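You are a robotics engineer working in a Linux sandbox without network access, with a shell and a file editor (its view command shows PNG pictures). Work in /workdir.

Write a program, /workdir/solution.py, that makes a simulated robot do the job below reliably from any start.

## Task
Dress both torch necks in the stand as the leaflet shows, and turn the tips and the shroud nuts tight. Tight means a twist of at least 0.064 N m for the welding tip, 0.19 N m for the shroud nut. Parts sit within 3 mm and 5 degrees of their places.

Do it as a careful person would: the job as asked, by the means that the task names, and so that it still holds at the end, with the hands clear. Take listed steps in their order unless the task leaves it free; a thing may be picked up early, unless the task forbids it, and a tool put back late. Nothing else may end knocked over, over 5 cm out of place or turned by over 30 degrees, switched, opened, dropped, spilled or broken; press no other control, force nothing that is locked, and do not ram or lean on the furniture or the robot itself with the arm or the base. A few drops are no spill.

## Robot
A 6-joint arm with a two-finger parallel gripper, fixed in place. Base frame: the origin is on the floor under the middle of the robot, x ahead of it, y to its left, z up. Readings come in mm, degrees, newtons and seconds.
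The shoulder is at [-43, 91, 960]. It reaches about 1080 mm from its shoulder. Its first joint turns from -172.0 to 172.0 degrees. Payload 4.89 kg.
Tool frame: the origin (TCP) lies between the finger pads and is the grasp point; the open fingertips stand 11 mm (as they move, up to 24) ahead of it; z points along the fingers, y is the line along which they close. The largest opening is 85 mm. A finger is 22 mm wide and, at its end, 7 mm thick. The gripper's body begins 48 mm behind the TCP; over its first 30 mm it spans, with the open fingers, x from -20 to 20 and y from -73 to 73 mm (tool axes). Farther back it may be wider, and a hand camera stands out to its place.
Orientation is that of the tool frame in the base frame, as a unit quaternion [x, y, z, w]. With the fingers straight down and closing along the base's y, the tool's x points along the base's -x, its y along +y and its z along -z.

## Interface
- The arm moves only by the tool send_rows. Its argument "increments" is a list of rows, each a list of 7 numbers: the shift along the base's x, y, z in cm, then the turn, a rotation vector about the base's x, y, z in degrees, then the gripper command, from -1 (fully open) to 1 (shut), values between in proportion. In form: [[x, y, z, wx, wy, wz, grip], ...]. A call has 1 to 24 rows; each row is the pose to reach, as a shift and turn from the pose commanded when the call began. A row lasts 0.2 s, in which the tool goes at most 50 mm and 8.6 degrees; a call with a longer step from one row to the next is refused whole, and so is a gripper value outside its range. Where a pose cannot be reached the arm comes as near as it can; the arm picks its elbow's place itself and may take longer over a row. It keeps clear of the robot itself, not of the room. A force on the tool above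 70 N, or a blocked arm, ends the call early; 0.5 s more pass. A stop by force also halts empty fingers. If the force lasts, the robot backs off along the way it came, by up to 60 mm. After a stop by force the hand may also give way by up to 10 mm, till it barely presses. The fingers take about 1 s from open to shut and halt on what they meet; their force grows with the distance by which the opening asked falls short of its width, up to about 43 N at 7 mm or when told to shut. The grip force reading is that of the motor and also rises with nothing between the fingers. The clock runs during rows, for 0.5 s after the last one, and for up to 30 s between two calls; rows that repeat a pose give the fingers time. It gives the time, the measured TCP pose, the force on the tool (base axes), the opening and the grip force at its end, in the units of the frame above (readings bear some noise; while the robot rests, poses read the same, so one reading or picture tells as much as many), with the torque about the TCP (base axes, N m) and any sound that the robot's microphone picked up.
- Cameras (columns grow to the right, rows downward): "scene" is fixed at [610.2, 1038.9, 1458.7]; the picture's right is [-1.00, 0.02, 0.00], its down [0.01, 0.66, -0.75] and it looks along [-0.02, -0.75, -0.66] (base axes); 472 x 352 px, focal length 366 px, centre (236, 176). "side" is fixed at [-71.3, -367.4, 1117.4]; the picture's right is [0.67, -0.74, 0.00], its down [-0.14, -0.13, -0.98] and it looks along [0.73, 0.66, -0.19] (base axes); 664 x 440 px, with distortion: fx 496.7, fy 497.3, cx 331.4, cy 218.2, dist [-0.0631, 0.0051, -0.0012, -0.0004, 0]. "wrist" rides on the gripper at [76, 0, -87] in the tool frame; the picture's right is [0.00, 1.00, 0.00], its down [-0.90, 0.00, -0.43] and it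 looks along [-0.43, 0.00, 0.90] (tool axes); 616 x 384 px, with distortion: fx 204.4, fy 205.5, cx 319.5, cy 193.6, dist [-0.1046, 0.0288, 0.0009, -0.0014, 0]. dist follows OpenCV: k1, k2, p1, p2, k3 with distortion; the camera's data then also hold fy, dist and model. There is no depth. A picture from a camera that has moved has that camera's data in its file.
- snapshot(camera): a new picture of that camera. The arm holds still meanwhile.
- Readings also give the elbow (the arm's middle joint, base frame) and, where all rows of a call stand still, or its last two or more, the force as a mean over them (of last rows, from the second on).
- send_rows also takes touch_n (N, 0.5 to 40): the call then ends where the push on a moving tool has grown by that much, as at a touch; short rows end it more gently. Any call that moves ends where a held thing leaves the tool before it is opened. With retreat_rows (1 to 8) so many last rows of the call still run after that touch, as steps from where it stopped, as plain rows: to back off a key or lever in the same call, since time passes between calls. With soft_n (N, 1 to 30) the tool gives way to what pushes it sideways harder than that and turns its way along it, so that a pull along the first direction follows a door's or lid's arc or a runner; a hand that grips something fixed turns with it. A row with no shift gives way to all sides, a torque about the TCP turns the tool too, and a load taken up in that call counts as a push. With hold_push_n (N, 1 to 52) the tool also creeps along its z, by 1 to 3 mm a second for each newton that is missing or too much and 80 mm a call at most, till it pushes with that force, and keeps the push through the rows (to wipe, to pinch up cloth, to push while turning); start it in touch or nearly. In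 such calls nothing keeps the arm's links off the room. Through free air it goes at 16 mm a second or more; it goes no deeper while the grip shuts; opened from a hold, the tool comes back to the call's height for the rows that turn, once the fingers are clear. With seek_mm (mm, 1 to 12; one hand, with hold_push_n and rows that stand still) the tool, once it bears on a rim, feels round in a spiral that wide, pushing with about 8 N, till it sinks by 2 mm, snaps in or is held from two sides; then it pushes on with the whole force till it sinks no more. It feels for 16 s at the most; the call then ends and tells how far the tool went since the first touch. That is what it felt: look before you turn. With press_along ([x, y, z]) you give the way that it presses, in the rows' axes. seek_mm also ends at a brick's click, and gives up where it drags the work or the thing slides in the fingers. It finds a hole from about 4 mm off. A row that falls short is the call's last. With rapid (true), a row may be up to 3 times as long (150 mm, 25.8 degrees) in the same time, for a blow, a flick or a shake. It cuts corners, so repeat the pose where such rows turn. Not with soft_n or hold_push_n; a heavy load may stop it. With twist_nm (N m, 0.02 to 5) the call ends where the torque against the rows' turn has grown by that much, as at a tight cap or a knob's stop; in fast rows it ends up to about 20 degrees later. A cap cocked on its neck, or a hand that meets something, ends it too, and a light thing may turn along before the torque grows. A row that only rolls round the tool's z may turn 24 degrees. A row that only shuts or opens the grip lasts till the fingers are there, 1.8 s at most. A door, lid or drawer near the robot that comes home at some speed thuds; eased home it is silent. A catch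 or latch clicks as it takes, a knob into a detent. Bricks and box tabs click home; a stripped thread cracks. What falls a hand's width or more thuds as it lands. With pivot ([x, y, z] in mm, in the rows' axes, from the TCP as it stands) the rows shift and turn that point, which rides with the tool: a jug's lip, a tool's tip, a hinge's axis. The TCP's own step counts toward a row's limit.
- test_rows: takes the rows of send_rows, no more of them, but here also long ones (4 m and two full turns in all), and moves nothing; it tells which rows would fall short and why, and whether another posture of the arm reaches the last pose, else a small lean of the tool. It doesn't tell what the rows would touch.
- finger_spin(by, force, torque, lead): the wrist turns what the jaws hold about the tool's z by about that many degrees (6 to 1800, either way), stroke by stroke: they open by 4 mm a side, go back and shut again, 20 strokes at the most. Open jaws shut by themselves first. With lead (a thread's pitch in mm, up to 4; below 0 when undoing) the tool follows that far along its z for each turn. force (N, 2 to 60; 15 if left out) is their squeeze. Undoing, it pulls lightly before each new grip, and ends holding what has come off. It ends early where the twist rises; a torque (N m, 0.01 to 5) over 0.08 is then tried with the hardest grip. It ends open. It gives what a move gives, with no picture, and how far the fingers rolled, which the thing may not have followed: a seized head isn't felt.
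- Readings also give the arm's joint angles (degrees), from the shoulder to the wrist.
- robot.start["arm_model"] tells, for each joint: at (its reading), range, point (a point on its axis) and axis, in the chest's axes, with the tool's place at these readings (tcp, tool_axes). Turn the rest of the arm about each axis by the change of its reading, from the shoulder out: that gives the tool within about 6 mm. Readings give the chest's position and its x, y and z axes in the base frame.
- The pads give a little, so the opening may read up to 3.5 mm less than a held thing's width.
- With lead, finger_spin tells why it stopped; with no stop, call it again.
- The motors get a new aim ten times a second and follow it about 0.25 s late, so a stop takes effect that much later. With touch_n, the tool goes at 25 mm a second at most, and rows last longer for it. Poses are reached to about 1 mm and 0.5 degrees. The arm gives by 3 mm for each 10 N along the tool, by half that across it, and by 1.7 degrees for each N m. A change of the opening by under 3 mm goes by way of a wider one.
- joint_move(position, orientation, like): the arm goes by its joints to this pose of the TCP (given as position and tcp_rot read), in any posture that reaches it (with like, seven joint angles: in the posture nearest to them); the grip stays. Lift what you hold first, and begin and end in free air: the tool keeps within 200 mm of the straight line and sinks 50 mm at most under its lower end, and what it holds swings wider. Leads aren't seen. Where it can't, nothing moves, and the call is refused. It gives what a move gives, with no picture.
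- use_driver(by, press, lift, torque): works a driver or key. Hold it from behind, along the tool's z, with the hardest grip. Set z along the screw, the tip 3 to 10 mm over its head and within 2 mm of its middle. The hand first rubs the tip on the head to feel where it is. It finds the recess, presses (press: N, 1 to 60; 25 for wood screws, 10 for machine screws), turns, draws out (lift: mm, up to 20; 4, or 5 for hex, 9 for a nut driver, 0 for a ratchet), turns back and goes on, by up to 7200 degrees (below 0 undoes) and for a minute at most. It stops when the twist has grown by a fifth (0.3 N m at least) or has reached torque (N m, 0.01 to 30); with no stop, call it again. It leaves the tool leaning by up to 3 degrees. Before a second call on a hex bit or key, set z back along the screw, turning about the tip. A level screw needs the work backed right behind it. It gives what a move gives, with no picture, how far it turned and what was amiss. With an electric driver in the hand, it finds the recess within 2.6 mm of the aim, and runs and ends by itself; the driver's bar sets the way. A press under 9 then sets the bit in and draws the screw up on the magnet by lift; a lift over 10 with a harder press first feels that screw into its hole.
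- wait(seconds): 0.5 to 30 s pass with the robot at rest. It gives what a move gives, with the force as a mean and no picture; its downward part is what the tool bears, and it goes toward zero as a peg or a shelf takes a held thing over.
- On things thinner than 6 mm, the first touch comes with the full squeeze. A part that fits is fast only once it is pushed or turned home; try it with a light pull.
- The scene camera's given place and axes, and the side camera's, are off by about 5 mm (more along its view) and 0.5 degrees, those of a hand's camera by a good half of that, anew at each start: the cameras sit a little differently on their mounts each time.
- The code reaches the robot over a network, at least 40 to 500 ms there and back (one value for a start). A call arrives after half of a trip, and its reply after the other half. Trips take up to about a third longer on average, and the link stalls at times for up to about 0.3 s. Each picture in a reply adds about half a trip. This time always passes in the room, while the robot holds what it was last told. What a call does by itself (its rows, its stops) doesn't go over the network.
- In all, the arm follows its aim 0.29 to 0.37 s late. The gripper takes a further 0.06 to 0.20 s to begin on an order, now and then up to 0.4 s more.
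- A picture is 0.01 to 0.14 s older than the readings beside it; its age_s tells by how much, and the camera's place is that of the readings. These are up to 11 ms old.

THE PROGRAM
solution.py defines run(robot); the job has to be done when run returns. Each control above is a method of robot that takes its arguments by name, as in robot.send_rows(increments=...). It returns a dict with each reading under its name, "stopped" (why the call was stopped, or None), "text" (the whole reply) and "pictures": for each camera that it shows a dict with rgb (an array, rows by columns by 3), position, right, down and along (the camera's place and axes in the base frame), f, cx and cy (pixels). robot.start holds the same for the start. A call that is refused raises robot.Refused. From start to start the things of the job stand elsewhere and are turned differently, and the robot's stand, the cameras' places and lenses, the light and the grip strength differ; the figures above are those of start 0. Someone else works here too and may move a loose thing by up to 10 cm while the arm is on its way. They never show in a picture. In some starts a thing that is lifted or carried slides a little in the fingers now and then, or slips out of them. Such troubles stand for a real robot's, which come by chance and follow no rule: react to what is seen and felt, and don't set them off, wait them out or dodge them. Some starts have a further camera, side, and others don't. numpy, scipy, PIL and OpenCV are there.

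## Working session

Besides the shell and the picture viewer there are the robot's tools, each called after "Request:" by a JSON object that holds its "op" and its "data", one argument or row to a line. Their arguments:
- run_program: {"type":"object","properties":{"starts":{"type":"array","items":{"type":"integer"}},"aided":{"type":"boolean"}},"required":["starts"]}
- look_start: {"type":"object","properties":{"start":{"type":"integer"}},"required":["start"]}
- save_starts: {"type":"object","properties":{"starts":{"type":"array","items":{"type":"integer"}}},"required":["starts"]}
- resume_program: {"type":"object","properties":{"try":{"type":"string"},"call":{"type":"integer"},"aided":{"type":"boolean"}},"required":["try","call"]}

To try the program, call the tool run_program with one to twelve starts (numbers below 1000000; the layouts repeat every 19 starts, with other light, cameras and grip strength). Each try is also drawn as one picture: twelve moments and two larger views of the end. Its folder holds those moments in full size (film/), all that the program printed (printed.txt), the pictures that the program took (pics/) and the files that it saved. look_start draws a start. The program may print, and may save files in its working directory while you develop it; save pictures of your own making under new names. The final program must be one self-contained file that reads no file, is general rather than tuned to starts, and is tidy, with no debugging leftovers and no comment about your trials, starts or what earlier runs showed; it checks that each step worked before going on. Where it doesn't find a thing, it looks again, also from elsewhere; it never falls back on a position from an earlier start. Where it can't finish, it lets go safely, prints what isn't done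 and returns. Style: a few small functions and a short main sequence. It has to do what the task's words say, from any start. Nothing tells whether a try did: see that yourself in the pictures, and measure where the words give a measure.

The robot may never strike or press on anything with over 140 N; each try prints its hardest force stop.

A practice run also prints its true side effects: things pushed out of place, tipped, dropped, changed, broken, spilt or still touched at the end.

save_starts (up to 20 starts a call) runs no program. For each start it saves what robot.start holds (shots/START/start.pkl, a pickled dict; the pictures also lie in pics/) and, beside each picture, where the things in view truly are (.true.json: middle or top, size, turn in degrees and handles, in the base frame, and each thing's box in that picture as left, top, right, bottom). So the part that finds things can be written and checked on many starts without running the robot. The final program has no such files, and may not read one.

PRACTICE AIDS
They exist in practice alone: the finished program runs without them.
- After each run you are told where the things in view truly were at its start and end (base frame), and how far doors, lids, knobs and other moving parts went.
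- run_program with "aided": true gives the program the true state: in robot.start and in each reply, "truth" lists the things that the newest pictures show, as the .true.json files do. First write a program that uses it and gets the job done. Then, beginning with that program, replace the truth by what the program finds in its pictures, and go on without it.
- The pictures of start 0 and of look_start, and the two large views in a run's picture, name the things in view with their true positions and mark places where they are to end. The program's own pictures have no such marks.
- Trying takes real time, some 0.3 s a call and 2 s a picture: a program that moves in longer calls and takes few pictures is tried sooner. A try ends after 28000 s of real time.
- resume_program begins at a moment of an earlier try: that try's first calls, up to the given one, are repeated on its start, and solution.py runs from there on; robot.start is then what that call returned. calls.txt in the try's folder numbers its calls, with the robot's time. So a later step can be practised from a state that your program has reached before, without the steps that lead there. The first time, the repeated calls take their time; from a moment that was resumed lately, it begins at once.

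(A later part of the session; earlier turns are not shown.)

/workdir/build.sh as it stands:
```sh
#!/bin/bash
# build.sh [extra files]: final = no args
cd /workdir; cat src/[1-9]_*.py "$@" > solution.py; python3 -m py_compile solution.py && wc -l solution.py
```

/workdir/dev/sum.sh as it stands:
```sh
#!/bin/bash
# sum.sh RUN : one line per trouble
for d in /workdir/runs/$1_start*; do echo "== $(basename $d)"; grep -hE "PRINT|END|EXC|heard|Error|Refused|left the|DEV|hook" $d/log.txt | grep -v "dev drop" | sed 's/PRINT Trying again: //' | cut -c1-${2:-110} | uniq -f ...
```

Request:
{"op": "run_program", "data": {
  "starts": [147,155,166,174,106,148,150,154,152,156,143,140],
  "aided": true
}}

```text
start 147: the program ran to its end; ended at 1435 s after 514 calls; force stops 0; side effects: none; picture: runs/030_start147/film.png
truly, at the start (base frame, mm): neck liner middle [832.0, 212.0, 772.0], turned -91.0 degrees; insulator ring middle [892.0, 600.0, 747.0], turned -103.0 degrees; gas diffuser middle [682.0, 477.0, 750.0], turned 20.0 degrees; spatter guard middle [648.0, 622.0, 747.0], turned -88.0 degrees; gas shroud middle [734.0, 238.0, 776.0], turned -178.0 degrees; neck liner middle [831.0, 167.0, 772.0], turned -91.0 degrees; insulator ring middle [689.0, 397.0, 747.0], turned -21.0 degrees; gas diffuser middle [774.0, 588.0, 750.0], turned 76.0 degrees; spatter guard middle [844.0, 531.0, 747.0], turned -129.0 degrees; gas shroud middle [705.0, 152.0, 776.0], turned -175.0 degrees; welding tip middle [830.0, 122.0, 802.0], turned -1.0 degrees; shroud nut middle [854.0, -25.0, 748.0], turned -37.0 degrees; welding tip middle [830.0, 77.0, 802.0], turned -1.0 degrees; shroud nut middle [608.0, -17.0, 748.0], turned 135.0 degrees
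truly, at the end (base frame, mm): neck liner middle [770.0, 460.0, 840.0], turned -90.0 degrees; insulator ring middle [770.0, 340.0, 847.0], turned -105.0 degrees; gas diffuser middle [770.0, 460.0, 864.0], turned 18.0 degrees; spatter guard middle [770.0, 340.0, 881.0], turned -102.0 degrees; gas shroud middle [770.0, 460.0, 876.0], turned 168.0 degrees; neck liner middle [770.0, 340.0, 840.0], turned -91.0 degrees; insulator ring middle [770.0, 460.0, 847.0], turned -21.0 degrees; gas diffuser middle [771.0, 340.0, 864.0], turned 61.0 degrees; spatter guard middle [770.0, 460.0, 881.0], turned -127.0 degrees; gas shroud middle [770.0, 340.0, 876.0], turned 142.0 degrees; welding tip middle [770.0, 460.0, 890.0], turned 30.0 degrees; shroud nut middle [770.0, 460.0, 841.0], turned -161.0 degrees; welding tip middle [770.0, 340.0, 890.0], turned 15.0 degrees; shroud nut middle [770.0, 340.0, 841.0], turned 32.0 degrees; leaflet middle [1004.0, 322.0, 873.0], turned -89.0 degrees; tip holder middle [831.0, 144.0, 764.0], turned -91.0 degrees

start 155: the program ran to its end; ended at 1457 s after 532 calls; force stops 0; side effects: none; picture: runs/030_start155/film.png
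truly, at the start (base frame, mm): insulator ring middle [761.0, 346.0, 747.0], turned -62.0 degrees; gas diffuser middle [634.0, 481.0, 750.0], turned 159.0 degrees; spatter guard middle [678.0, 297.0, 747.0], turned -119.0 degrees; gas shroud middle [720.0, -4.0, 776.0], turned 5.0 degrees; insulator ring middle [958.0, 488.0, 747.0], turned 99.0 degrees; gas diffuser middle [688.0, 193.0, 750.0], turned -48.0 degrees; spatter guard middle [904.0, 282.0, 747.0], turned 45.0 degrees; gas shroud middle [569.0, 2.0, 776.0], turned 8.0 degrees; welding tip middle [935.0, -54.0, 802.0], turned -4.0 degrees; shroud nut middle [814.0, -184.0, 748.0], turned -178.0 degrees; welding tip middle [932.0, -99.0, 802.0], turned -4.0 degrees; shroud nut middle [887.0, -255.0, 748.0], turned -17.0 degrees
truly, at the end (base frame, mm): insulator ring middle [820.0, 260.0, 847.0], turned -62.0 degrees; gas diffuser middle [820.0, 140.0, 864.0], turned 128.0 degrees; spatter guard middle [820.0, 140.0, 881.0], turned -134.0 degrees; gas shroud middle [820.0, 260.0, 876.0], turned -29.0 degrees; insulator ring middle [820.0, 140.0, 847.0], turned 83.0 degrees; gas diffuser middle [820.0, 260.0, 864.0], turned -47.0 degrees; spatter guard middle [820.0, 260.0, 881.0], turned 46.0 degrees; gas shroud middle [820.0, 140.0, 876.0], turned -131.0 degrees; welding tip middle [820.0, 260.0, 890.0], turned 15.0 degrees; shroud nut middle [820.0, 260.0, 841.0], turned -59.0 degrees; welding tip middle [820.0, 140.0, 890.0], turned 15.0 degrees; shroud nut middle [820.0, 140.0, 841.0], turned -151.0 degrees; tip holder middle [937.0, -32.0, 764.0], turned -94.0 degrees; leaflet middle [1079.0, 201.0, 873.0], turned -91.0 degrees

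start 166: the program ran to its end; ended at 1506 s after 544 calls; force stops 0; side effects: none; picture: runs/030_start166/film.png
truly, at the start (base frame, mm): insulator ring middle [892.0, 600.0, 747.0], turned -103.0 degrees; gas diffuser middle [682.0, 477.0, 750.0], turned 20.0 degrees; spatter guard middle [648.0, 622.0, 747.0], turned -88.0 degrees; gas shroud middle [734.0, 238.0, 776.0], turned -178.0 degrees; insulator ring middle [689.0, 397.0, 747.0], turned -21.0 degrees; gas diffuser middle [774.0, 588.0, 750.0], turned 76.0 degrees; spatter guard middle [844.0, 531.0, 747.0], turned -129.0 degrees; gas shroud middle [705.0, 152.0, 776.0], turned -175.0 degrees; welding tip middle [830.0, 122.0, 802.0], turned -1.0 degrees; shroud nut middle [854.0, -25.0, 748.0], turned -37.0 degrees; welding tip middle [830.0, 77.0, 802.0], turned -1.0 degrees; shroud nut middle [608.0, -17.0, 748.0], turned 135.0 degrees
truly, at the end (base frame, mm): insulator ring middle [770.0, 340.0, 847.0], turned -103.0 degrees; gas diffuser middle [770.0, 460.0, 864.0], turned 19.0 degrees; spatter guard middle [770.0, 340.0, 881.0], turned -104.0 degrees; gas shroud middle [770.0, 460.0, 876.0], turned -163.0 degrees; insulator ring middle [770.0, 460.0, 847.0], turned -21.0 degrees; gas diffuser middle [770.0, 340.0, 864.0], turned 61.0 degrees; spatter guard middle [770.0, 460.0, 881.0], turned -130.0 degrees; gas shroud middle [770.0, 340.0, 876.0], turned 62.0 degrees; welding tip middle [770.0, 460.0, 890.0], turned 30.0 degrees; shroud nut middle [770.0, 460.0, 841.0], turned 129.0 degrees; welding tip middle [770.0, 340.0, 890.0], turned 15.0 degrees; shroud nut middle [770.0, 340.0, 841.0], turned 20.0 degrees; leaflet middle [1004.0, 322.0, 873.0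], turned -89.0 degrees; tip holder middle [831.0, 145.0, 764.0], turned -91.0 degrees

start 174: the program ran to its end; ended at 1414 s after 533 calls; force stops 0; side effects: none; picture: runs/030_start174/film.png
truly, at the start (base frame, mm): insulator ring middle [761.0, 346.0, 747.0], turned -62.0 degrees; gas diffuser middle [634.0, 481.0, 750.0], turned 159.0 degrees; spatter guard middle [678.0, 297.0, 747.0], turned -119.0 degrees; gas shroud middle [720.0, -4.0, 776.0], turned 5.0 degrees; insulator ring middle [958.0, 488.0, 747.0], turned 99.0 degrees; gas diffuser middle [688.0, 193.0, 750.0], turned -48.0 degrees; spatter guard middle [904.0, 282.0, 747.0], turned 45.0 degrees; gas shroud middle [569.0, 2.0, 776.0], turned 8.0 degrees; welding tip middle [935.0, -54.0, 802.0], turned -4.0 degrees; shroud nut middle [814.0, -184.0, 748.0], turned -178.0 degrees; welding tip middle [932.0, -99.0, 802.0], turned -4.0 degrees; shroud nut middle [887.0, -255.0, 748.0], turned -17.0 degrees
truly, at the end (base frame, mm): insulator ring middle [820.0, 260.0, 847.0], turned -66.0 degrees; gas diffuser middle [820.0, 140.0, 864.0], turned 128.0 degrees; spatter guard middle [820.0, 260.0, 881.0], turned -125.0 degrees; gas shroud middle [820.0, 260.0, 876.0], turned -112.0 degrees; insulator ring middle [820.0, 140.0, 847.0], turned 83.0 degrees; gas diffuser middle [820.0, 260.0, 864.0], turned -49.0 degrees; spatter guard middle [820.0, 140.0, 881.0], turned 41.0 degrees; gas shroud middle [820.0, 140.0, 876.0], turned -92.0 degrees; welding tip middle [820.0, 260.0, 890.0], turned 15.0 degrees; shroud nut middle [820.0, 260.0, 841.0], turned 52.0 degrees; welding tip middle [820.0, 140.0, 890.0], turned 15.0 degrees; shroud nut middle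 [820.0, 140.0, 841.0], turned -129.0 degrees; tip holder middle [936.0, -32.0, 764.0], turned -93.0 degrees; leaflet middle [1079.0, 201.0, 873.0], turned -91.0 degrees

start 106: the program ran to its end; ended at 1452 s after 580 calls; force stops 0; side effects: none; picture: runs/030_start106/film.png
truly, at the start (base frame, mm): neck liner middle [752.0, -418.0, 772.0], turned -113.0 degrees; insulator ring middle [1052.0, 41.0, 747.0], turned 54.0 degrees; gas diffuser middle [867.0, 60.0, 750.0], turned -21.0 degrees; spatter guard middle [788.0, -167.0, 747.0], turned -44.0 degrees; gas shroud middle [667.0, -398.0, 776.0], turned 137.0 degrees; neck liner middle [734.0, -460.0, 772.0], turned -113.0 degrees; insulator ring middle [913.0, -56.0, 747.0], turned 66.0 degrees; gas diffuser middle [739.0, -38.0, 750.0], turned -71.0 degrees; spatter guard middle [777.0, -116.0, 747.0], turned -121.0 degrees; gas shroud middle [608.0, -148.0, 776.0], turned 178.0 degrees; welding tip middle [717.0, -501.0, 802.0], turned -23.0 degrees; shroud nut middle [719.0, -646.0, 748.0], turned 99.0 degrees; welding tip middle [699.0, -543.0, 802.0], turned -23.0 degrees; shroud nut middle [525.0, -459.0, 748.0], turned 136.0 degrees
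truly, at the end (base frame, mm): insulator ring middle [821.0, -268.0, 847.0], turned 22.0 degrees; gas diffuser middle [821.0, -268.0, 864.0], turned -52.0 degrees; spatter guard middle [905.0, -183.0, 881.0], turned -43.0 degrees; gas shroud middle [820.0, -269.0, 876.0], turned 33.0 degrees; insulator ring middle [905.0, -183.0, 847.0], turned 1.0 degrees; gas diffuser middle [905.0, -183.0, 864.0], turned -72.0 degrees; spatter guard middle [821.0, -268.0, 881.0], turned -137.0 degrees; gas shroud middle [905.0, -183.0, 876.0], turned 93.0 degrees; welding tip middle [905.0, -183.0, 890.0], turned 0.0 degrees; shroud nut middle [820.0, -268.0, 841.0], turned 137.0 degrees; welding tip middle [820.0, -268.0, 890.0], turned 0.0 degrees; shroud nut middle [905.0, -183.0, 841.0], turned 64.0 degrees; leaflet middle [1066.0, -336.0, 873.0], turned -131.0 degrees; tip holder middle [725.0, -481.0, 764.0], turned -113.0 degrees

start 148: the program ran to its end; ended at 1498 s after 587 calls; force stops 0; side effects: none; picture: runs/030_start148/film.png
truly, at the start (base frame, mm): neck liner middle [759.0, 58.0, 772.0], turned -74.0 degrees; insulator ring middle [803.0, 419.0, 747.0], turned 28.0 degrees; gas diffuser middle [674.0, 460.0, 750.0], turned 165.0 degrees; spatter guard middle [804.0, 629.0, 747.0], turned 141.0 degrees; gas shroud middle [576.0, 265.0, 776.0], turned -15.0 degrees; neck liner middle [772.0, 15.0, 772.0], turned -74.0 degrees; insulator ring middle [624.0, 482.0, 747.0], turned 139.0 degrees; gas diffuser middle [576.0, 363.0, 750.0], turned 2.0 degrees; spatter guard middle [831.0, 271.0, 747.0], turned 130.0 degrees; gas shroud middle [862.0, -115.0, 776.0], turned -105.0 degrees; welding tip middle [784.0, -28.0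, 802.0], turned 16.0 degrees; shroud nut middle [634.0, 182.0, 748.0], turned 37.0 degrees; welding tip middle [797.0, -71.0, 802.0], turned 16.0 degrees; shroud nut middle [831.0, 332.0, 748.0], turned -176.0 degrees
truly, at the end (base frame, mm): neck liner middle [720.0, 360.0, 840.0], turned -44.0 degrees; insulator ring middle [720.0, 360.0, 847.0], turned 28.0 degrees; gas diffuser middle [720.0, 360.0, 864.0], turned 151.0 degrees; spatter guard middle [720.0, 240.0, 881.0], turned 110.0 degrees; gas shroud middle [720.0, 360.0, 876.0], turned -73.0 degrees; neck liner middle [720.0, 240.0, 840.0], turned -77.0 degrees; insulator ring middle [720.0, 240.0, 847.0], turned 124.0 degrees; gas diffuser middle [720.0, 240.0, 864.0], turned -13.0 degrees; spatter guard middle [720.0, 360.0, 881.0], turned 146.0 degrees; gas shroud middle [720.0, 240.0, 876.0], turned -160.0 degrees; welding tip middle [720.0, 360.0, 890.0], turned 45.0 degrees; shroud nut middle [720.0, 240.0, 841.0], turned 140.0 degrees; welding tip middle [720.0, 240.0, 890.0], turned 45.0 degrees; shroud nut middle [720.0, 360.0, 841.0], turned 42.0 degrees; leaflet middle [994.0, 359.0, 873.0], turned -86.0 degrees; tip holder middle [778.0, -7.0, 764.0], turned -74.0 degrees

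start 150: the program ran to its end; ended at 1533 s after 501 calls; force stops 0; side effects: none; picture: runs/030_start150/film.png
truly, at the start (base frame, mm): neck liner middle [672.0, -493.0, 772.0], turned -157.0 degrees; insulator ring middle [810.0, -204.0, 747.0], turned -70.0 degrees; gas diffuser middle [721.0, -269.0, 750.0], turned 164.0 degrees; spatter guard middle [1052.0, -164.0, 747.0], turned 158.0 degrees; gas shroud middle [546.0, -381.0, 776.0], turned -28.0 degrees; insulator ring middle [837.0, -462.0, 747.0], turned 55.0 degrees; gas diffuser middle [924.0, -231.0, 750.0], turned 1.0 degrees; spatter guard middle [943.0, -369.0, 747.0], turned -137.0 degrees; gas shroud middle [633.0, -281.0, 776.0], turned 114.0 degrees; welding tip middle [589.0, -528.0, 802.0], turned -67.0 degrees; shroud nut middle [459.0, -596.0, 748.0], turned -47.0 degrees; welding tip middle [547.0, -545.0, 802.0], turned -67.0 degrees; shroud nut middle [615.0, -650.0, 748.0], turned 140.0 degrees
truly, at the end (base frame, mm): insulator ring middle [835.0, -326.0, 847.0], turned -70.0 degrees; gas diffuser middle [834.0, -325.0, 864.0], turned 165.0 degrees; spatter guard middle [749.0, -410.0, 881.0], turned 131.0 degrees; gas shroud middle [749.0, -411.0, 876.0], turned -84.0 degrees; insulator ring middle [749.0, -410.0, 847.0], turned 40.0 degrees; gas diffuser middle [749.0, -410.0, 864.0], turned -12.0 degrees; spatter guard middle [835.0, -325.0, 881.0], turned -136.0 degrees; gas shroud middle [835.0, -326.0, 876.0], turned 19.0 degrees; welding tip middle [834.0, -325.0, 890.0], turned -45.0 degrees; shroud nut middle [750.0, -410.0, 841.0], turned -160.0 degrees; welding tip middle [750.0, -410.0, 890.0], turned -45.0 degrees; shroud nut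 middle [834.0, -325.0, 841.0], turned 37.0 degrees; tip holder middle [609.0, -519.0, 764.0], turned -157.0 degrees; leaflet middle [976.0, -549.0, 873.0], turned -136.0 degrees

start 154: the program ran to its end; ended at 1489 s after 531 calls; force stops 0; side effects: none; picture: runs/030_start154/film.png
truly, at the start (base frame, mm): neck liner middle [712.0, 184.0, 772.0], turned -88.0 degrees; insulator ring middle [502.0, 624.0, 747.0], turned 33.0 degrees; gas diffuser middle [823.0, 322.0, 750.0], turned 72.0 degrees; spatter guard middle [545.0, 354.0, 747.0], turned -63.0 degrees; gas shroud middle [630.0, 154.0, 776.0], turned 93.0 degrees; neck liner middle [713.0, 139.0, 772.0], turned -88.0 degrees; insulator ring middle [636.0, 569.0, 747.0], turned 140.0 degrees; gas diffuser middle [493.0, 379.0, 750.0], turned 27.0 degrees; spatter guard middle [792.0, 617.0, 747.0], turned 2.0 degrees; gas shroud middle [785.0, 43.0, 776.0], turned -113.0 degrees; welding tip middle [715.0, 94.0, 802.0], turned 2.0 degrees; shroud nut middle [771.0, 265.0, 748.0], turned -88.0 degrees; welding tip middle [717.0, 49.0, 802.0], turned 2.0 degrees; shroud nut middle [527.0, 228.0, 748.0], turned -137.0 degrees
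truly, at the end (base frame, mm): neck liner middle [670.0, 410.0, 840.0], turned -59.0 degrees; insulator ring middle [671.0, 290.0, 847.0], turned 3.0 degrees; gas diffuser middle [670.0, 410.0, 864.0], turned 87.0 degrees; spatter guard middle [670.0, 410.0, 881.0], turned -82.0 degrees; gas shroud middle [670.0, 410.0, 876.0], turned -10.0 degrees; neck liner middle [670.0, 290.0, 840.0], turned -87.0 degrees; insulator ring middle [670.0, 410.0, 847.0], turned 124.0 degrees; gas diffuser middle [670.0, 290.0, 864.0], turned 12.0 degrees; spatter guard middle [670.0, 290.0, 881.0], turned -13.0 degrees; gas shroud middle [670.0, 290.0, 876.0], turned 142.0 degrees; welding tip middle [670.0, 410.0, 890.0], turned 30.0 degrees; shroud nut middle [670.0, 410.0, 841.0], turned 6.0 degrees; welding tip middle [670.0, 290.0, 890.0], turned 30.0 degrees; shroud nut middle [670.0, 290.0, 841.0], turned 80.0 degrees; tip holder middle [714.0, 116.0, 764.0], turned -88.0 degrees; leaflet middle [967.0, 288.0, 873.0], turned -90.0 degrees

start 152: the program ran to its end; ended at 1471 s after 538 calls; force stops 0; side effects: none; picture: runs/030_start152/film.png
truly, at the start (base frame, mm): insulator ring middle [703.0, 456.0, 747.0], turned -88.0 degrees; gas diffuser middle [823.0, 457.0, 750.0], turned 125.0 degrees; spatter guard middle [623.0, 614.0, 747.0], turned 158.0 degrees; gas shroud middle [658.0, 51.0, 776.0], turned 113.0 degrees; insulator ring middle [579.0, 495.0, 747.0], turned -117.0 degrees; gas diffuser middle [909.0, 380.0, 750.0], turned -148.0 degrees; spatter guard middle [854.0, 538.0, 747.0], turned -115.0 degrees; gas shroud middle [637.0, 158.0, 776.0], turned 102.0 degrees; welding tip middle [768.0, 44.0, 802.0], turned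 -10.0 degrees; shroud nut middle [710.0, 238.0, 748.0], turned -173.0 degrees; welding tip middle [760.0, 0.0, 802.0], turned -10.0 degrees; shroud nut middle [867.0, -111.0, 748.0], turned -176.0 degrees
truly, at the end (base frame, mm): insulator ring middle [820.0, 360.0, 847.0], turned -103.0 degrees; gas diffuser middle [820.0, 240.0, 864.0], turned 110.0 degrees; spatter guard middle [820.0, 240.0, 881.0], turned 130.0 degrees; gas shroud middle [820.0, 240.0, 876.0], turned 76.0 degrees; insulator ring middle [820.0, 240.0, 847.0], turned -154.0 degrees; gas diffuser middle [820.0, 360.0, 864.0], turned -148.0 degrees; spatter guard middle [820.0, 360.0, 881.0], turned -128.0 degrees; gas shroud middle [820.0, 360.0, 876.0], turned 45.0 degrees; welding tip middle [820.0, 360.0, 890.0], turned 15.0 degrees; shroud nut middle [820.0, 360.0, 841.0], turned 64.0 degrees; welding tip middle [820.0, 240.0, 890.0], turned 15.0 degrees; shroud nut middle [820.0, 240.0, 841.0], turned 75.0 degrees; tip holder middle [772.0, 66.0, 764.0], turned -100.0 degrees; leaflet middle [1088.0, 273.0, 873.0], turned -95.0 degrees

start 156: the program ran to its end; ended at 1377 s after 556 calls; force stops 0; side effects: none; picture: runs/030_start156/film.png
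truly, at the start (base frame, mm): neck liner middle [839.0, 235.0, 772.0], turned -107.0 degrees; insulator ring middle [623.0, 449.0, 747.0], turned -6.0 degrees; gas diffuser middle [762.0, 702.0, 750.0], turned -89.0 degrees; spatter guard middle [760.0, 623.0, 747.0], turned 5.0 degrees; gas shroud middle [531.0, 76.0, 776.0], turned -42.0 degrees; neck liner middle [826.0, 192.0, 772.0], turned -107.0 degrees; insulator ring middle [525.0, 532.0, 747.0], turned 108.0 degrees; gas diffuser middle [751.0, 552.0, 750.0], turned -110.0 degrees; spatter guard middle [564.0, 604.0, 747.0], turned -112.0 degrees; gas shroud middle [638.0, -4.0, 776.0], turned 81.0 degrees; welding tip middle [813.0, 149.0, 802.0], turned -17.0 degrees; shroud nut middle [660.0, 248.0, 748.0], turned -114.0 degrees; welding tip middle [800.0, 106.0, 802.0], turned -17.0 degrees; shroud nut middle [807.0, 18.0, 748.0], turned 131.0 degrees
truly, at the end (base frame, mm): neck liner middle [720.0, 460.0, 840.0], turned -92.0 degrees; insulator ring middle [720.0, 460.0, 847.0], turned -6.0 degrees; gas diffuser middle [720.0, 340.0, 864.0], turned -103.0 degrees; spatter guard middle [720.0, 460.0, 881.0], turned -10.0 degrees; gas shroud middle [720.0, 460.0, 876.0], turned -37.0 degrees; neck liner middle [720.0, 340.0, 840.0], turned -89.0 degrees; insulator ring middle [720.0, 340.0, 847.0], turned 94.0 degrees; gas diffuser middle [720.0, 460.0, 864.0], turned -110.0 degrees; spatter guard middle [720.0, 340.0, 881.0], turned -155.0 degrees; gas shroud middle [720.0, 340.0, 876.0], turned -16.0 degrees; welding tip middle [720.0, 460.0, 890.0], turned 0.0 degrees; shroud nut middle [720.0, 460.0, 841.0], turned -148.0 degrees; welding tip middle [720.0, 340.0, 890.0], turned 0.0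 degrees; shroud nut middle [720.0, 340.0, 841.0], turned 35.0 degrees; tip holder middle [820.0, 171.0, 764.0], turned -107.0 degrees; leaflet middle [997.0, 382.0, 873.0], turned -90.0 degrees

start 143: the program ran to its end; ended at 1362 s after 498 calls; force stops 0; side effects: none; picture: runs/030_start143/film.png
truly, at the start (base frame, mm): insulator ring middle [774.0, 558.0, 747.0], turned 155.0 degrees; gas diffuser middle [665.0, 486.0, 750.0], turned 46.0 degrees; spatter guard middle [688.0, 655.0, 747.0], turned -8.0 degrees; gas shroud middle [824.0, -78.0, 776.0], turned 54.0 degrees; insulator ring middle [592.0, 533.0, 747.0], turned 51.0 degrees; gas diffuser middle [830.0, 549.0, 750.0], turned 142.0 degrees; spatter guard middle [648.0, 609.0, 747.0], turned 110.0 degrees; gas shroud middle [814.0, 1.0, 776.0], turned 160.0 degrees; welding tip middle [889.0, 126.0, 802.0], turned 9.0 degrees; shroud nut middle [706.0, 126.0, 748.0], turned -123.0 degrees; welding tip middle [897.0, 82.0, 802.0], turned 9.0 degrees; shroud nut middle [607.0, 77.0, 748.0], turned 12.0 degrees
truly, at the end (base frame, mm): insulator ring middle [770.0, 460.0, 847.0], turned 155.0 degrees; gas diffuser middle [770.0, 340.0, 864.0], turned 31.0 degrees; spatter guard middle [770.0, 340.0, 881.0], turned -24.0 degrees; gas shroud middle [770.0, 340.0, 876.0], turned -123.0 degrees; insulator ring middle [770.0, 340.0, 847.0], turned 36.0 degrees; gas diffuser middle [770.0, 460.0, 864.0], turned 141.0 degrees; spatter guard middle [770.0, 460.0, 881.0], turned 94.0 degrees; gas shroud middle [770.0, 460.0, 876.0], turned 13.0 degrees; welding tip middle [770.0, 460.0, 890.0], turned 30.0 degrees; shroud nut middle [770.0, 460.0, 841.0], turned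 133.0 degrees; welding tip middle [770.0, 340.0, 890.0], turned 30.0 degrees; shroud nut middle [770.0, 340.0, 841.0], turned -116.0 degrees; tip holder middle [886.0, 149.0, 764.0], turned -81.0 degrees; leaflet middle [1036.0, 523.0, 873.0], turned -82.0 degrees

start 140: the program ran to its end; ended at 1305 s after 527 calls; force stops 0; side effects: none; picture: runs/030_start140/film.png
truly, at the start (base frame, mm): neck liner middle [856.0, 91.0, 772.0], turned -122.0 degrees; insulator ring middle [520.0, 612.0, 747.0], turned 175.0 degrees; gas diffuser middle [843.0, 330.0, 750.0], turned -107.0 degrees; spatter guard middle [702.0, 703.0, 747.0], turned -4.0 degrees; gas shroud middle [889.0, 245.0, 776.0], turned 6.0 degrees; neck liner middle [832.0, 53.0, 772.0], turned -122.0 degrees; insulator ring middle [555.0, 383.0, 747.0], turned -76.0 degrees; gas diffuser middle [903.0, 374.0, 750.0], turned -66.0 degrees; spatter guard middle [691.0, 467.0, 747.0], turned 59.0 degrees; gas shroud middle [771.0, 177.0, 776.0], turned 160.0 degrees; welding tip middle [808.0, 15.0, 802.0], turned -32.0 degrees; shroud nut middle [504.0, 46.0, 748.0], turned 52.0 degrees; welding tip middle [785.0, -24.0, 802.0], turned -32.0 degrees; shroud nut middle [628.0, 316.0, 748.0], turned 100.0 degrees; tip holder middle [820.0, 34.0, 764.0], turned -122.0 degrees
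truly, at the end (base frame, mm): neck liner middle [770.0, 410.0, 840.0], turned -88.0 degrees; insulator ring middle [770.0, 290.0, 847.0], turned 145.0 degrees; gas diffuser middle [770.0, 410.0, 864.0], turned -106.0 degrees; spatter guard middle [770.0, 290.0, 881.0], turned -35.0 degrees; gas shroud middle [770.0, 410.0, 876.0], turned 23.0 degrees; neck liner middle [770.0, 290.0, 840.0], turned -92.0 degrees; insulator ring middle [770.0, 410.0, 847.0], turned -76.0 degrees; gas diffuser middle [770.0, 290.0, 864.0], turned -65.0 degrees; spatter guard middle [770.0, 410.0, 881.0], turned 74.0 degrees; gas shroud middle [770.0, 290.0, 876.0], turned 149.0 degrees; welding tip middle [770.0, 410.0, 890.0], turned 0.0 degrees; shroud nut middle [770.0, 290.0, 841.0], turned -55.0 degrees; welding tip middle [770.0, 290.0, 890.0], turned 0.0 degrees; shroud nut middle [770.0, 410.0, 841.0], turned -47.0 degrees; leaflet middle [1060.0, 239.0, 873.0], turned -89.0 degrees; tip holder middle [820.0, 34.0, 764.0], turned -122.0 degrees
```

```bash
cd /workdir && dev/sum.sh 030 | grep -v "END real\|Both necks"; grep -c "Both necks" runs/030_start*/log.txt | grep -c ":1"; grep -h "REPLY" runs/030_start*/log.txt | cut -c8-120 | sort | uniq -c | sort -rn | head; grep -h "tighten" runs/030_start*/log.txt runs/028_start*/log.txt | awk '{print $3,$4}' | sort | uniq -c | sort -k2,2 -k3,3n | tr '\n' ';'
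```

```text
== 030_start106
 288.7    REPLY insert/travel heard: thud
 292.4 the insulator ring slipped.
== 030_start140
== 030_start143
== 030_start147
== 030_start148
1212.3 the fingers missed the shroud nut.
== 030_start150
== 030_start152
 359.9 the fingers missed the insulator ring.
== 030_start154
 854.4 the fingers missed the spatter guard.
== 030_start155
== 030_start156
== 030_start166
1065.0    REPLY travel stopped in row 1: the held thing left the tool; the commanded pose is now the measured 
1068.0 the shroud nut slipped.
== 030_start174
 795.8 the spatter guard is no longer where it was.
12
      1    REPLY travel stopped in row 1: the held thing left the tool; the commanded pose is now the measured one
      1    REPLY insert/travel heard: thud
     10 False 32;     22 True 2;     18 True 3;     13 True 4;      5 True 5;      8 True 6;      4 True 7;      3 True 8;      4 True 9;      3 True 10;      2 True 11;      1 True 12;      2 True 13;      1 True 14;      1 True 15;      3 True 16;      1 True 18;      1 True 19;      2 True 20;      2 True 21;
```

```bash
cd /workdir && awk '$1>1010 && $1<1260' runs/030_start166/log.txt | cut -c1-170 | head -24; awk '$1>1040 && $1<1075' runs/030_start166/moves.txt | cut -c1-200; for s in 148 152 154; do grep -B2 -A5 "missed" runs/030_start$s/log.txt | grep "belief\|missed" | cut -c1-150; done
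```

```text
1018.3   held [0. 0. 0.] TRUE d=[0.4 0.3 0.1] tilt 0
1022.1   entered [0. 0.] F [-0.26 -0.36 -1.32]
1027.7   lowered [770.6 340.6 902.8] F [-0.2  0.6 -1.1]
1032.9   on neck True
1032.9 ## shroud nut real 1314
1032.9  plan axis [ 0.  0. -1.] w 41 roll 11 21
1048.0   belief 0.61 shroud nut [855.2 -24.7 747.4] ax [0. 0. 1.] TRUE d=[ 1.2  0.3 -0.6] tilt 0
1048.0  plan axis [ 0.  0. -1.] w 41 roll 11 6
1065.0    REPLY travel stopped in row 1: the held thing left the tool; the commanded pose is now the measured one
1068.0 PRINT Trying again: the shroud nut slipped.
1081.8   on neck False
1104.3 search shroud nut True [(0.68, [878.0, 20.0, 747.0], 1.0), (0.68, [878.0, 20.0, 747.0], 1.0), (0.43, [919.0, 132.0, 760.0], 0.0), (0.43, [919.0, 131.0, 760.0], 0.0
1151.9   belief 0.62 shroud nut [878.6  19.6 748.1] ax [ 0.02 -0.    1.  ] TRUE d=[ 0.6 -0.4  0.1] tilt 0
1151.9 add True shroud nut [878.6  19.6 748.1] ax [ 0.02 -0.    1.  ] TRUE d=[ 0.6 -0.4  0.1] tilt 0
1151.9  plan axis [-0. -0. -1.] w 41 roll 113 126
1167.6   belief 0.65 shroud nut [878.6  19.7 748.1] ax [ 0.02 -0.    1.  ] TRUE d=[ 0.6 -0.3  0.1] tilt 0
1167.6  plan axis [-0.  0. -1.] w 41 roll 113 111
1201.7   held [0. 0. 0.] TRUE d=[ 0.  -0.5  0.5] tilt 1
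1205.4   entered [0. 0.] F [-0.21  0.11 -0.49]
1211.0   lowered [770.1 459.9 866.2] F [ 0.   0.4 -1.1]
1211.0    spin fingers rolled: 900.0|strokes: 6 [770.2, 459.7, 865.0]
1044.4 take/travel send_rows 20 {} [] [855.2, -25.0, 857.1] F [0.5, 0.2, 0.3] M [0.01, 0.02, -0.01] w 53.1 j6 -11.4 
1045.6 take/travel send_rows 2 {} [] [855.3, -24.5, 857.2] F [-0.26, -0.31, -0.06] M [-0.01, 0.02, 0.0] w 53.1 j6 -11.4 
1046.8 take/travel send_rows 2 {} [] [855.5, -24.6, 823.2] F [-0.3, 0.1, -0.5] M [-0.02, 0.0, 0.0] w 53.1 j6 -11.4 
1048.0 take/look wait 0 {'seconds': 0.5} [] [855.5, -24.6, 823.6] F [0.04, 0.11, 0.06] M [0.03, -0.01, 0.0] w 53.1 j6 -11.4 
1054.6 take joint_move 0 {} [855.2 -24.7 824. ] [855.5, -24.6, 823.6] F [-0.2, 0.3, -0.1] M [0.01, -0.03, 0.02] w 53.1 j6 -11.4 
1057.8 take send_rows 12 {'touch_n': 6} [] [855.1, -24.9, 767.7] F [-0.6, 0.2, -0.3] M [-0.02, 0.01, 0.01] w 53.1 j6 -11.4 
1058.8 take joint_move 0 {} [855.2 -24.7 764. ] [855.0, -24.7, 764.0] F [-0.6, -0.1, -0.2] M [0.0, -0.03, -0.02] w 53.1 j6 -11.4 
1060.5 take send_rows 2 {} [] [854.9, -24.7, 763.9] F [0.04, 0.06, -0.04] M [-0.01, 0.02, -0.02] w 40.5 j6 -11.4 
1063.0 insert/travel send_rows 4 {} [] [855.0, -24.8, 788.8] F [-0.4, -0.1, -0.2] M [0.06, -0.01, 0.01] w 40.5 j6 -11.4 
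1065.0 insert/travel send_rows 6 {} [] [861.9, 40.7, 825.8] F [0.1, 0.0, 0.1] M [-0.04, 0.01, 0.02] w 22.4 j6 -10.8 
1066.0 travel send_rows 4 {} [] [861.8, 40.4, 825.5] F [0.2, -0.3, -0.9] M [0.02, 0.01, 0.02] w 0.2 j6 -10.8 stopped in row 1: the held thing left the tool; the commanded pose is now the measured one
1068.0 travel send_rows 2 {} [] [861.9, 40.4, 826.0] F [-0.01, -0.1, -0.18] M [0.01, 0.01, -0.01] w 52.7 j6 -10.8 
1070.6 is_on_neck/travel send_rows 2 {} [] [861.8, 40.5, 855.7] F [-0.3, 0.4, -0.9] M [-0.01, -0.01, 0.0] w 52.7 j6 -10.8 
1072.4 is_on_neck/travel send_rows 2 {} [] [861.8, 40.5, 855.9] F [-0.19, 0.21, -0.11] M [0.01, 0.03, -0.02] w 84.7 j6 -10.8 
1196.1   belief 0.60 shroud nut [635.1 181.5 747.7] ax [0. 0. 1.] TRUE d=[ 1.1 -0.5 -0.3] tilt 0
1212.3 PRINT Trying again: the fingers missed the shroud nut.
1285.8   belief 0.63 shroud nut [591.6 139.7 748.1] ax [ 0. -0.  1.] TRUE d=[ 0.6 -0.3  0.1] tilt 0
 343.2   belief 0.65 insulator ring [578.1 495.2 747.2] ax [0. 0. 1.] TRUE d=[-0.9  0.2  0.2] tilt 0
 359.9 PRINT Trying again: the fingers missed the insulator ring.
 419.1   belief 0.64 insulator ring [508.5 544.2 748.4] ax [-0.01  0.01  1.  ] TRUE d=[-0.5  0.2  1.4] tilt 0
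 837.0   belief 0.59 spatter guard [545.1 353.  747. ] ax [0. 0. 1.] TRUE d=[ 0.1 -1.   0. ] tilt 0
 854.4 PRINT Trying again: the fingers missed the spatter guard.
 917.0   belief 0.57 spatter guard [516.6 448.4 747.9] ax [-0.01  0.01  1.  ] TRUE d=[-0.4 -0.6  0.9] tilt 0
```

```bash
cd /workdir && cat dev/drop.py; cp src/7_steps.py /tmp/7.bak; mkdir -p backup && cat src/[1-9]_*.py > backup/solution_030.py; ./build.sh dev/hooks.py dev/drop.py
```

```text
# dev only: lets go of the part somewhere on its way, to practise the recovery
import random as _r
_rng = _r.Random(); _follow = Arm.follow; _take = take
def take(arm, *a):
    g = _take(arm, *a)
    if g:
        _G.setdefault('dropped', []); job = (_G['job'][0], round(_G['job'][1][1]))
        _G['fuse'] = None
        if job not in _G['dropped'] and _rng.random() < DROP_P: _G['fuse'] = _rng.randint(1, DROP_N); _G['dropped'].append(job)
    return g
def follow(s, poses, **o):
    if s.held and _G.get('fuse') and _G['tag'][-1:] == ['travel']:
        if _G['fuse'] <= len(poses):
            k = _G['fuse']; _G['fuse'] = None; h = s.held
            _follow(s, poses[:max(k - 3, 0)]); s.held = None; s.opening = h.kind.width + 10
            _follow(s, poses[max(k - 3, 0):k + 2]); say('DEV DROP', h.kind.name, s.pose.position)
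            s.open(h.kind.width + OPENING); raise Trouble('dev drop')
        _G['fuse'] -= len(poses)
    return _follow(s, poses, **o)
Arm.follow = follow
DROP_P, DROP_N = 0.35, 28
1380 solution.py
```

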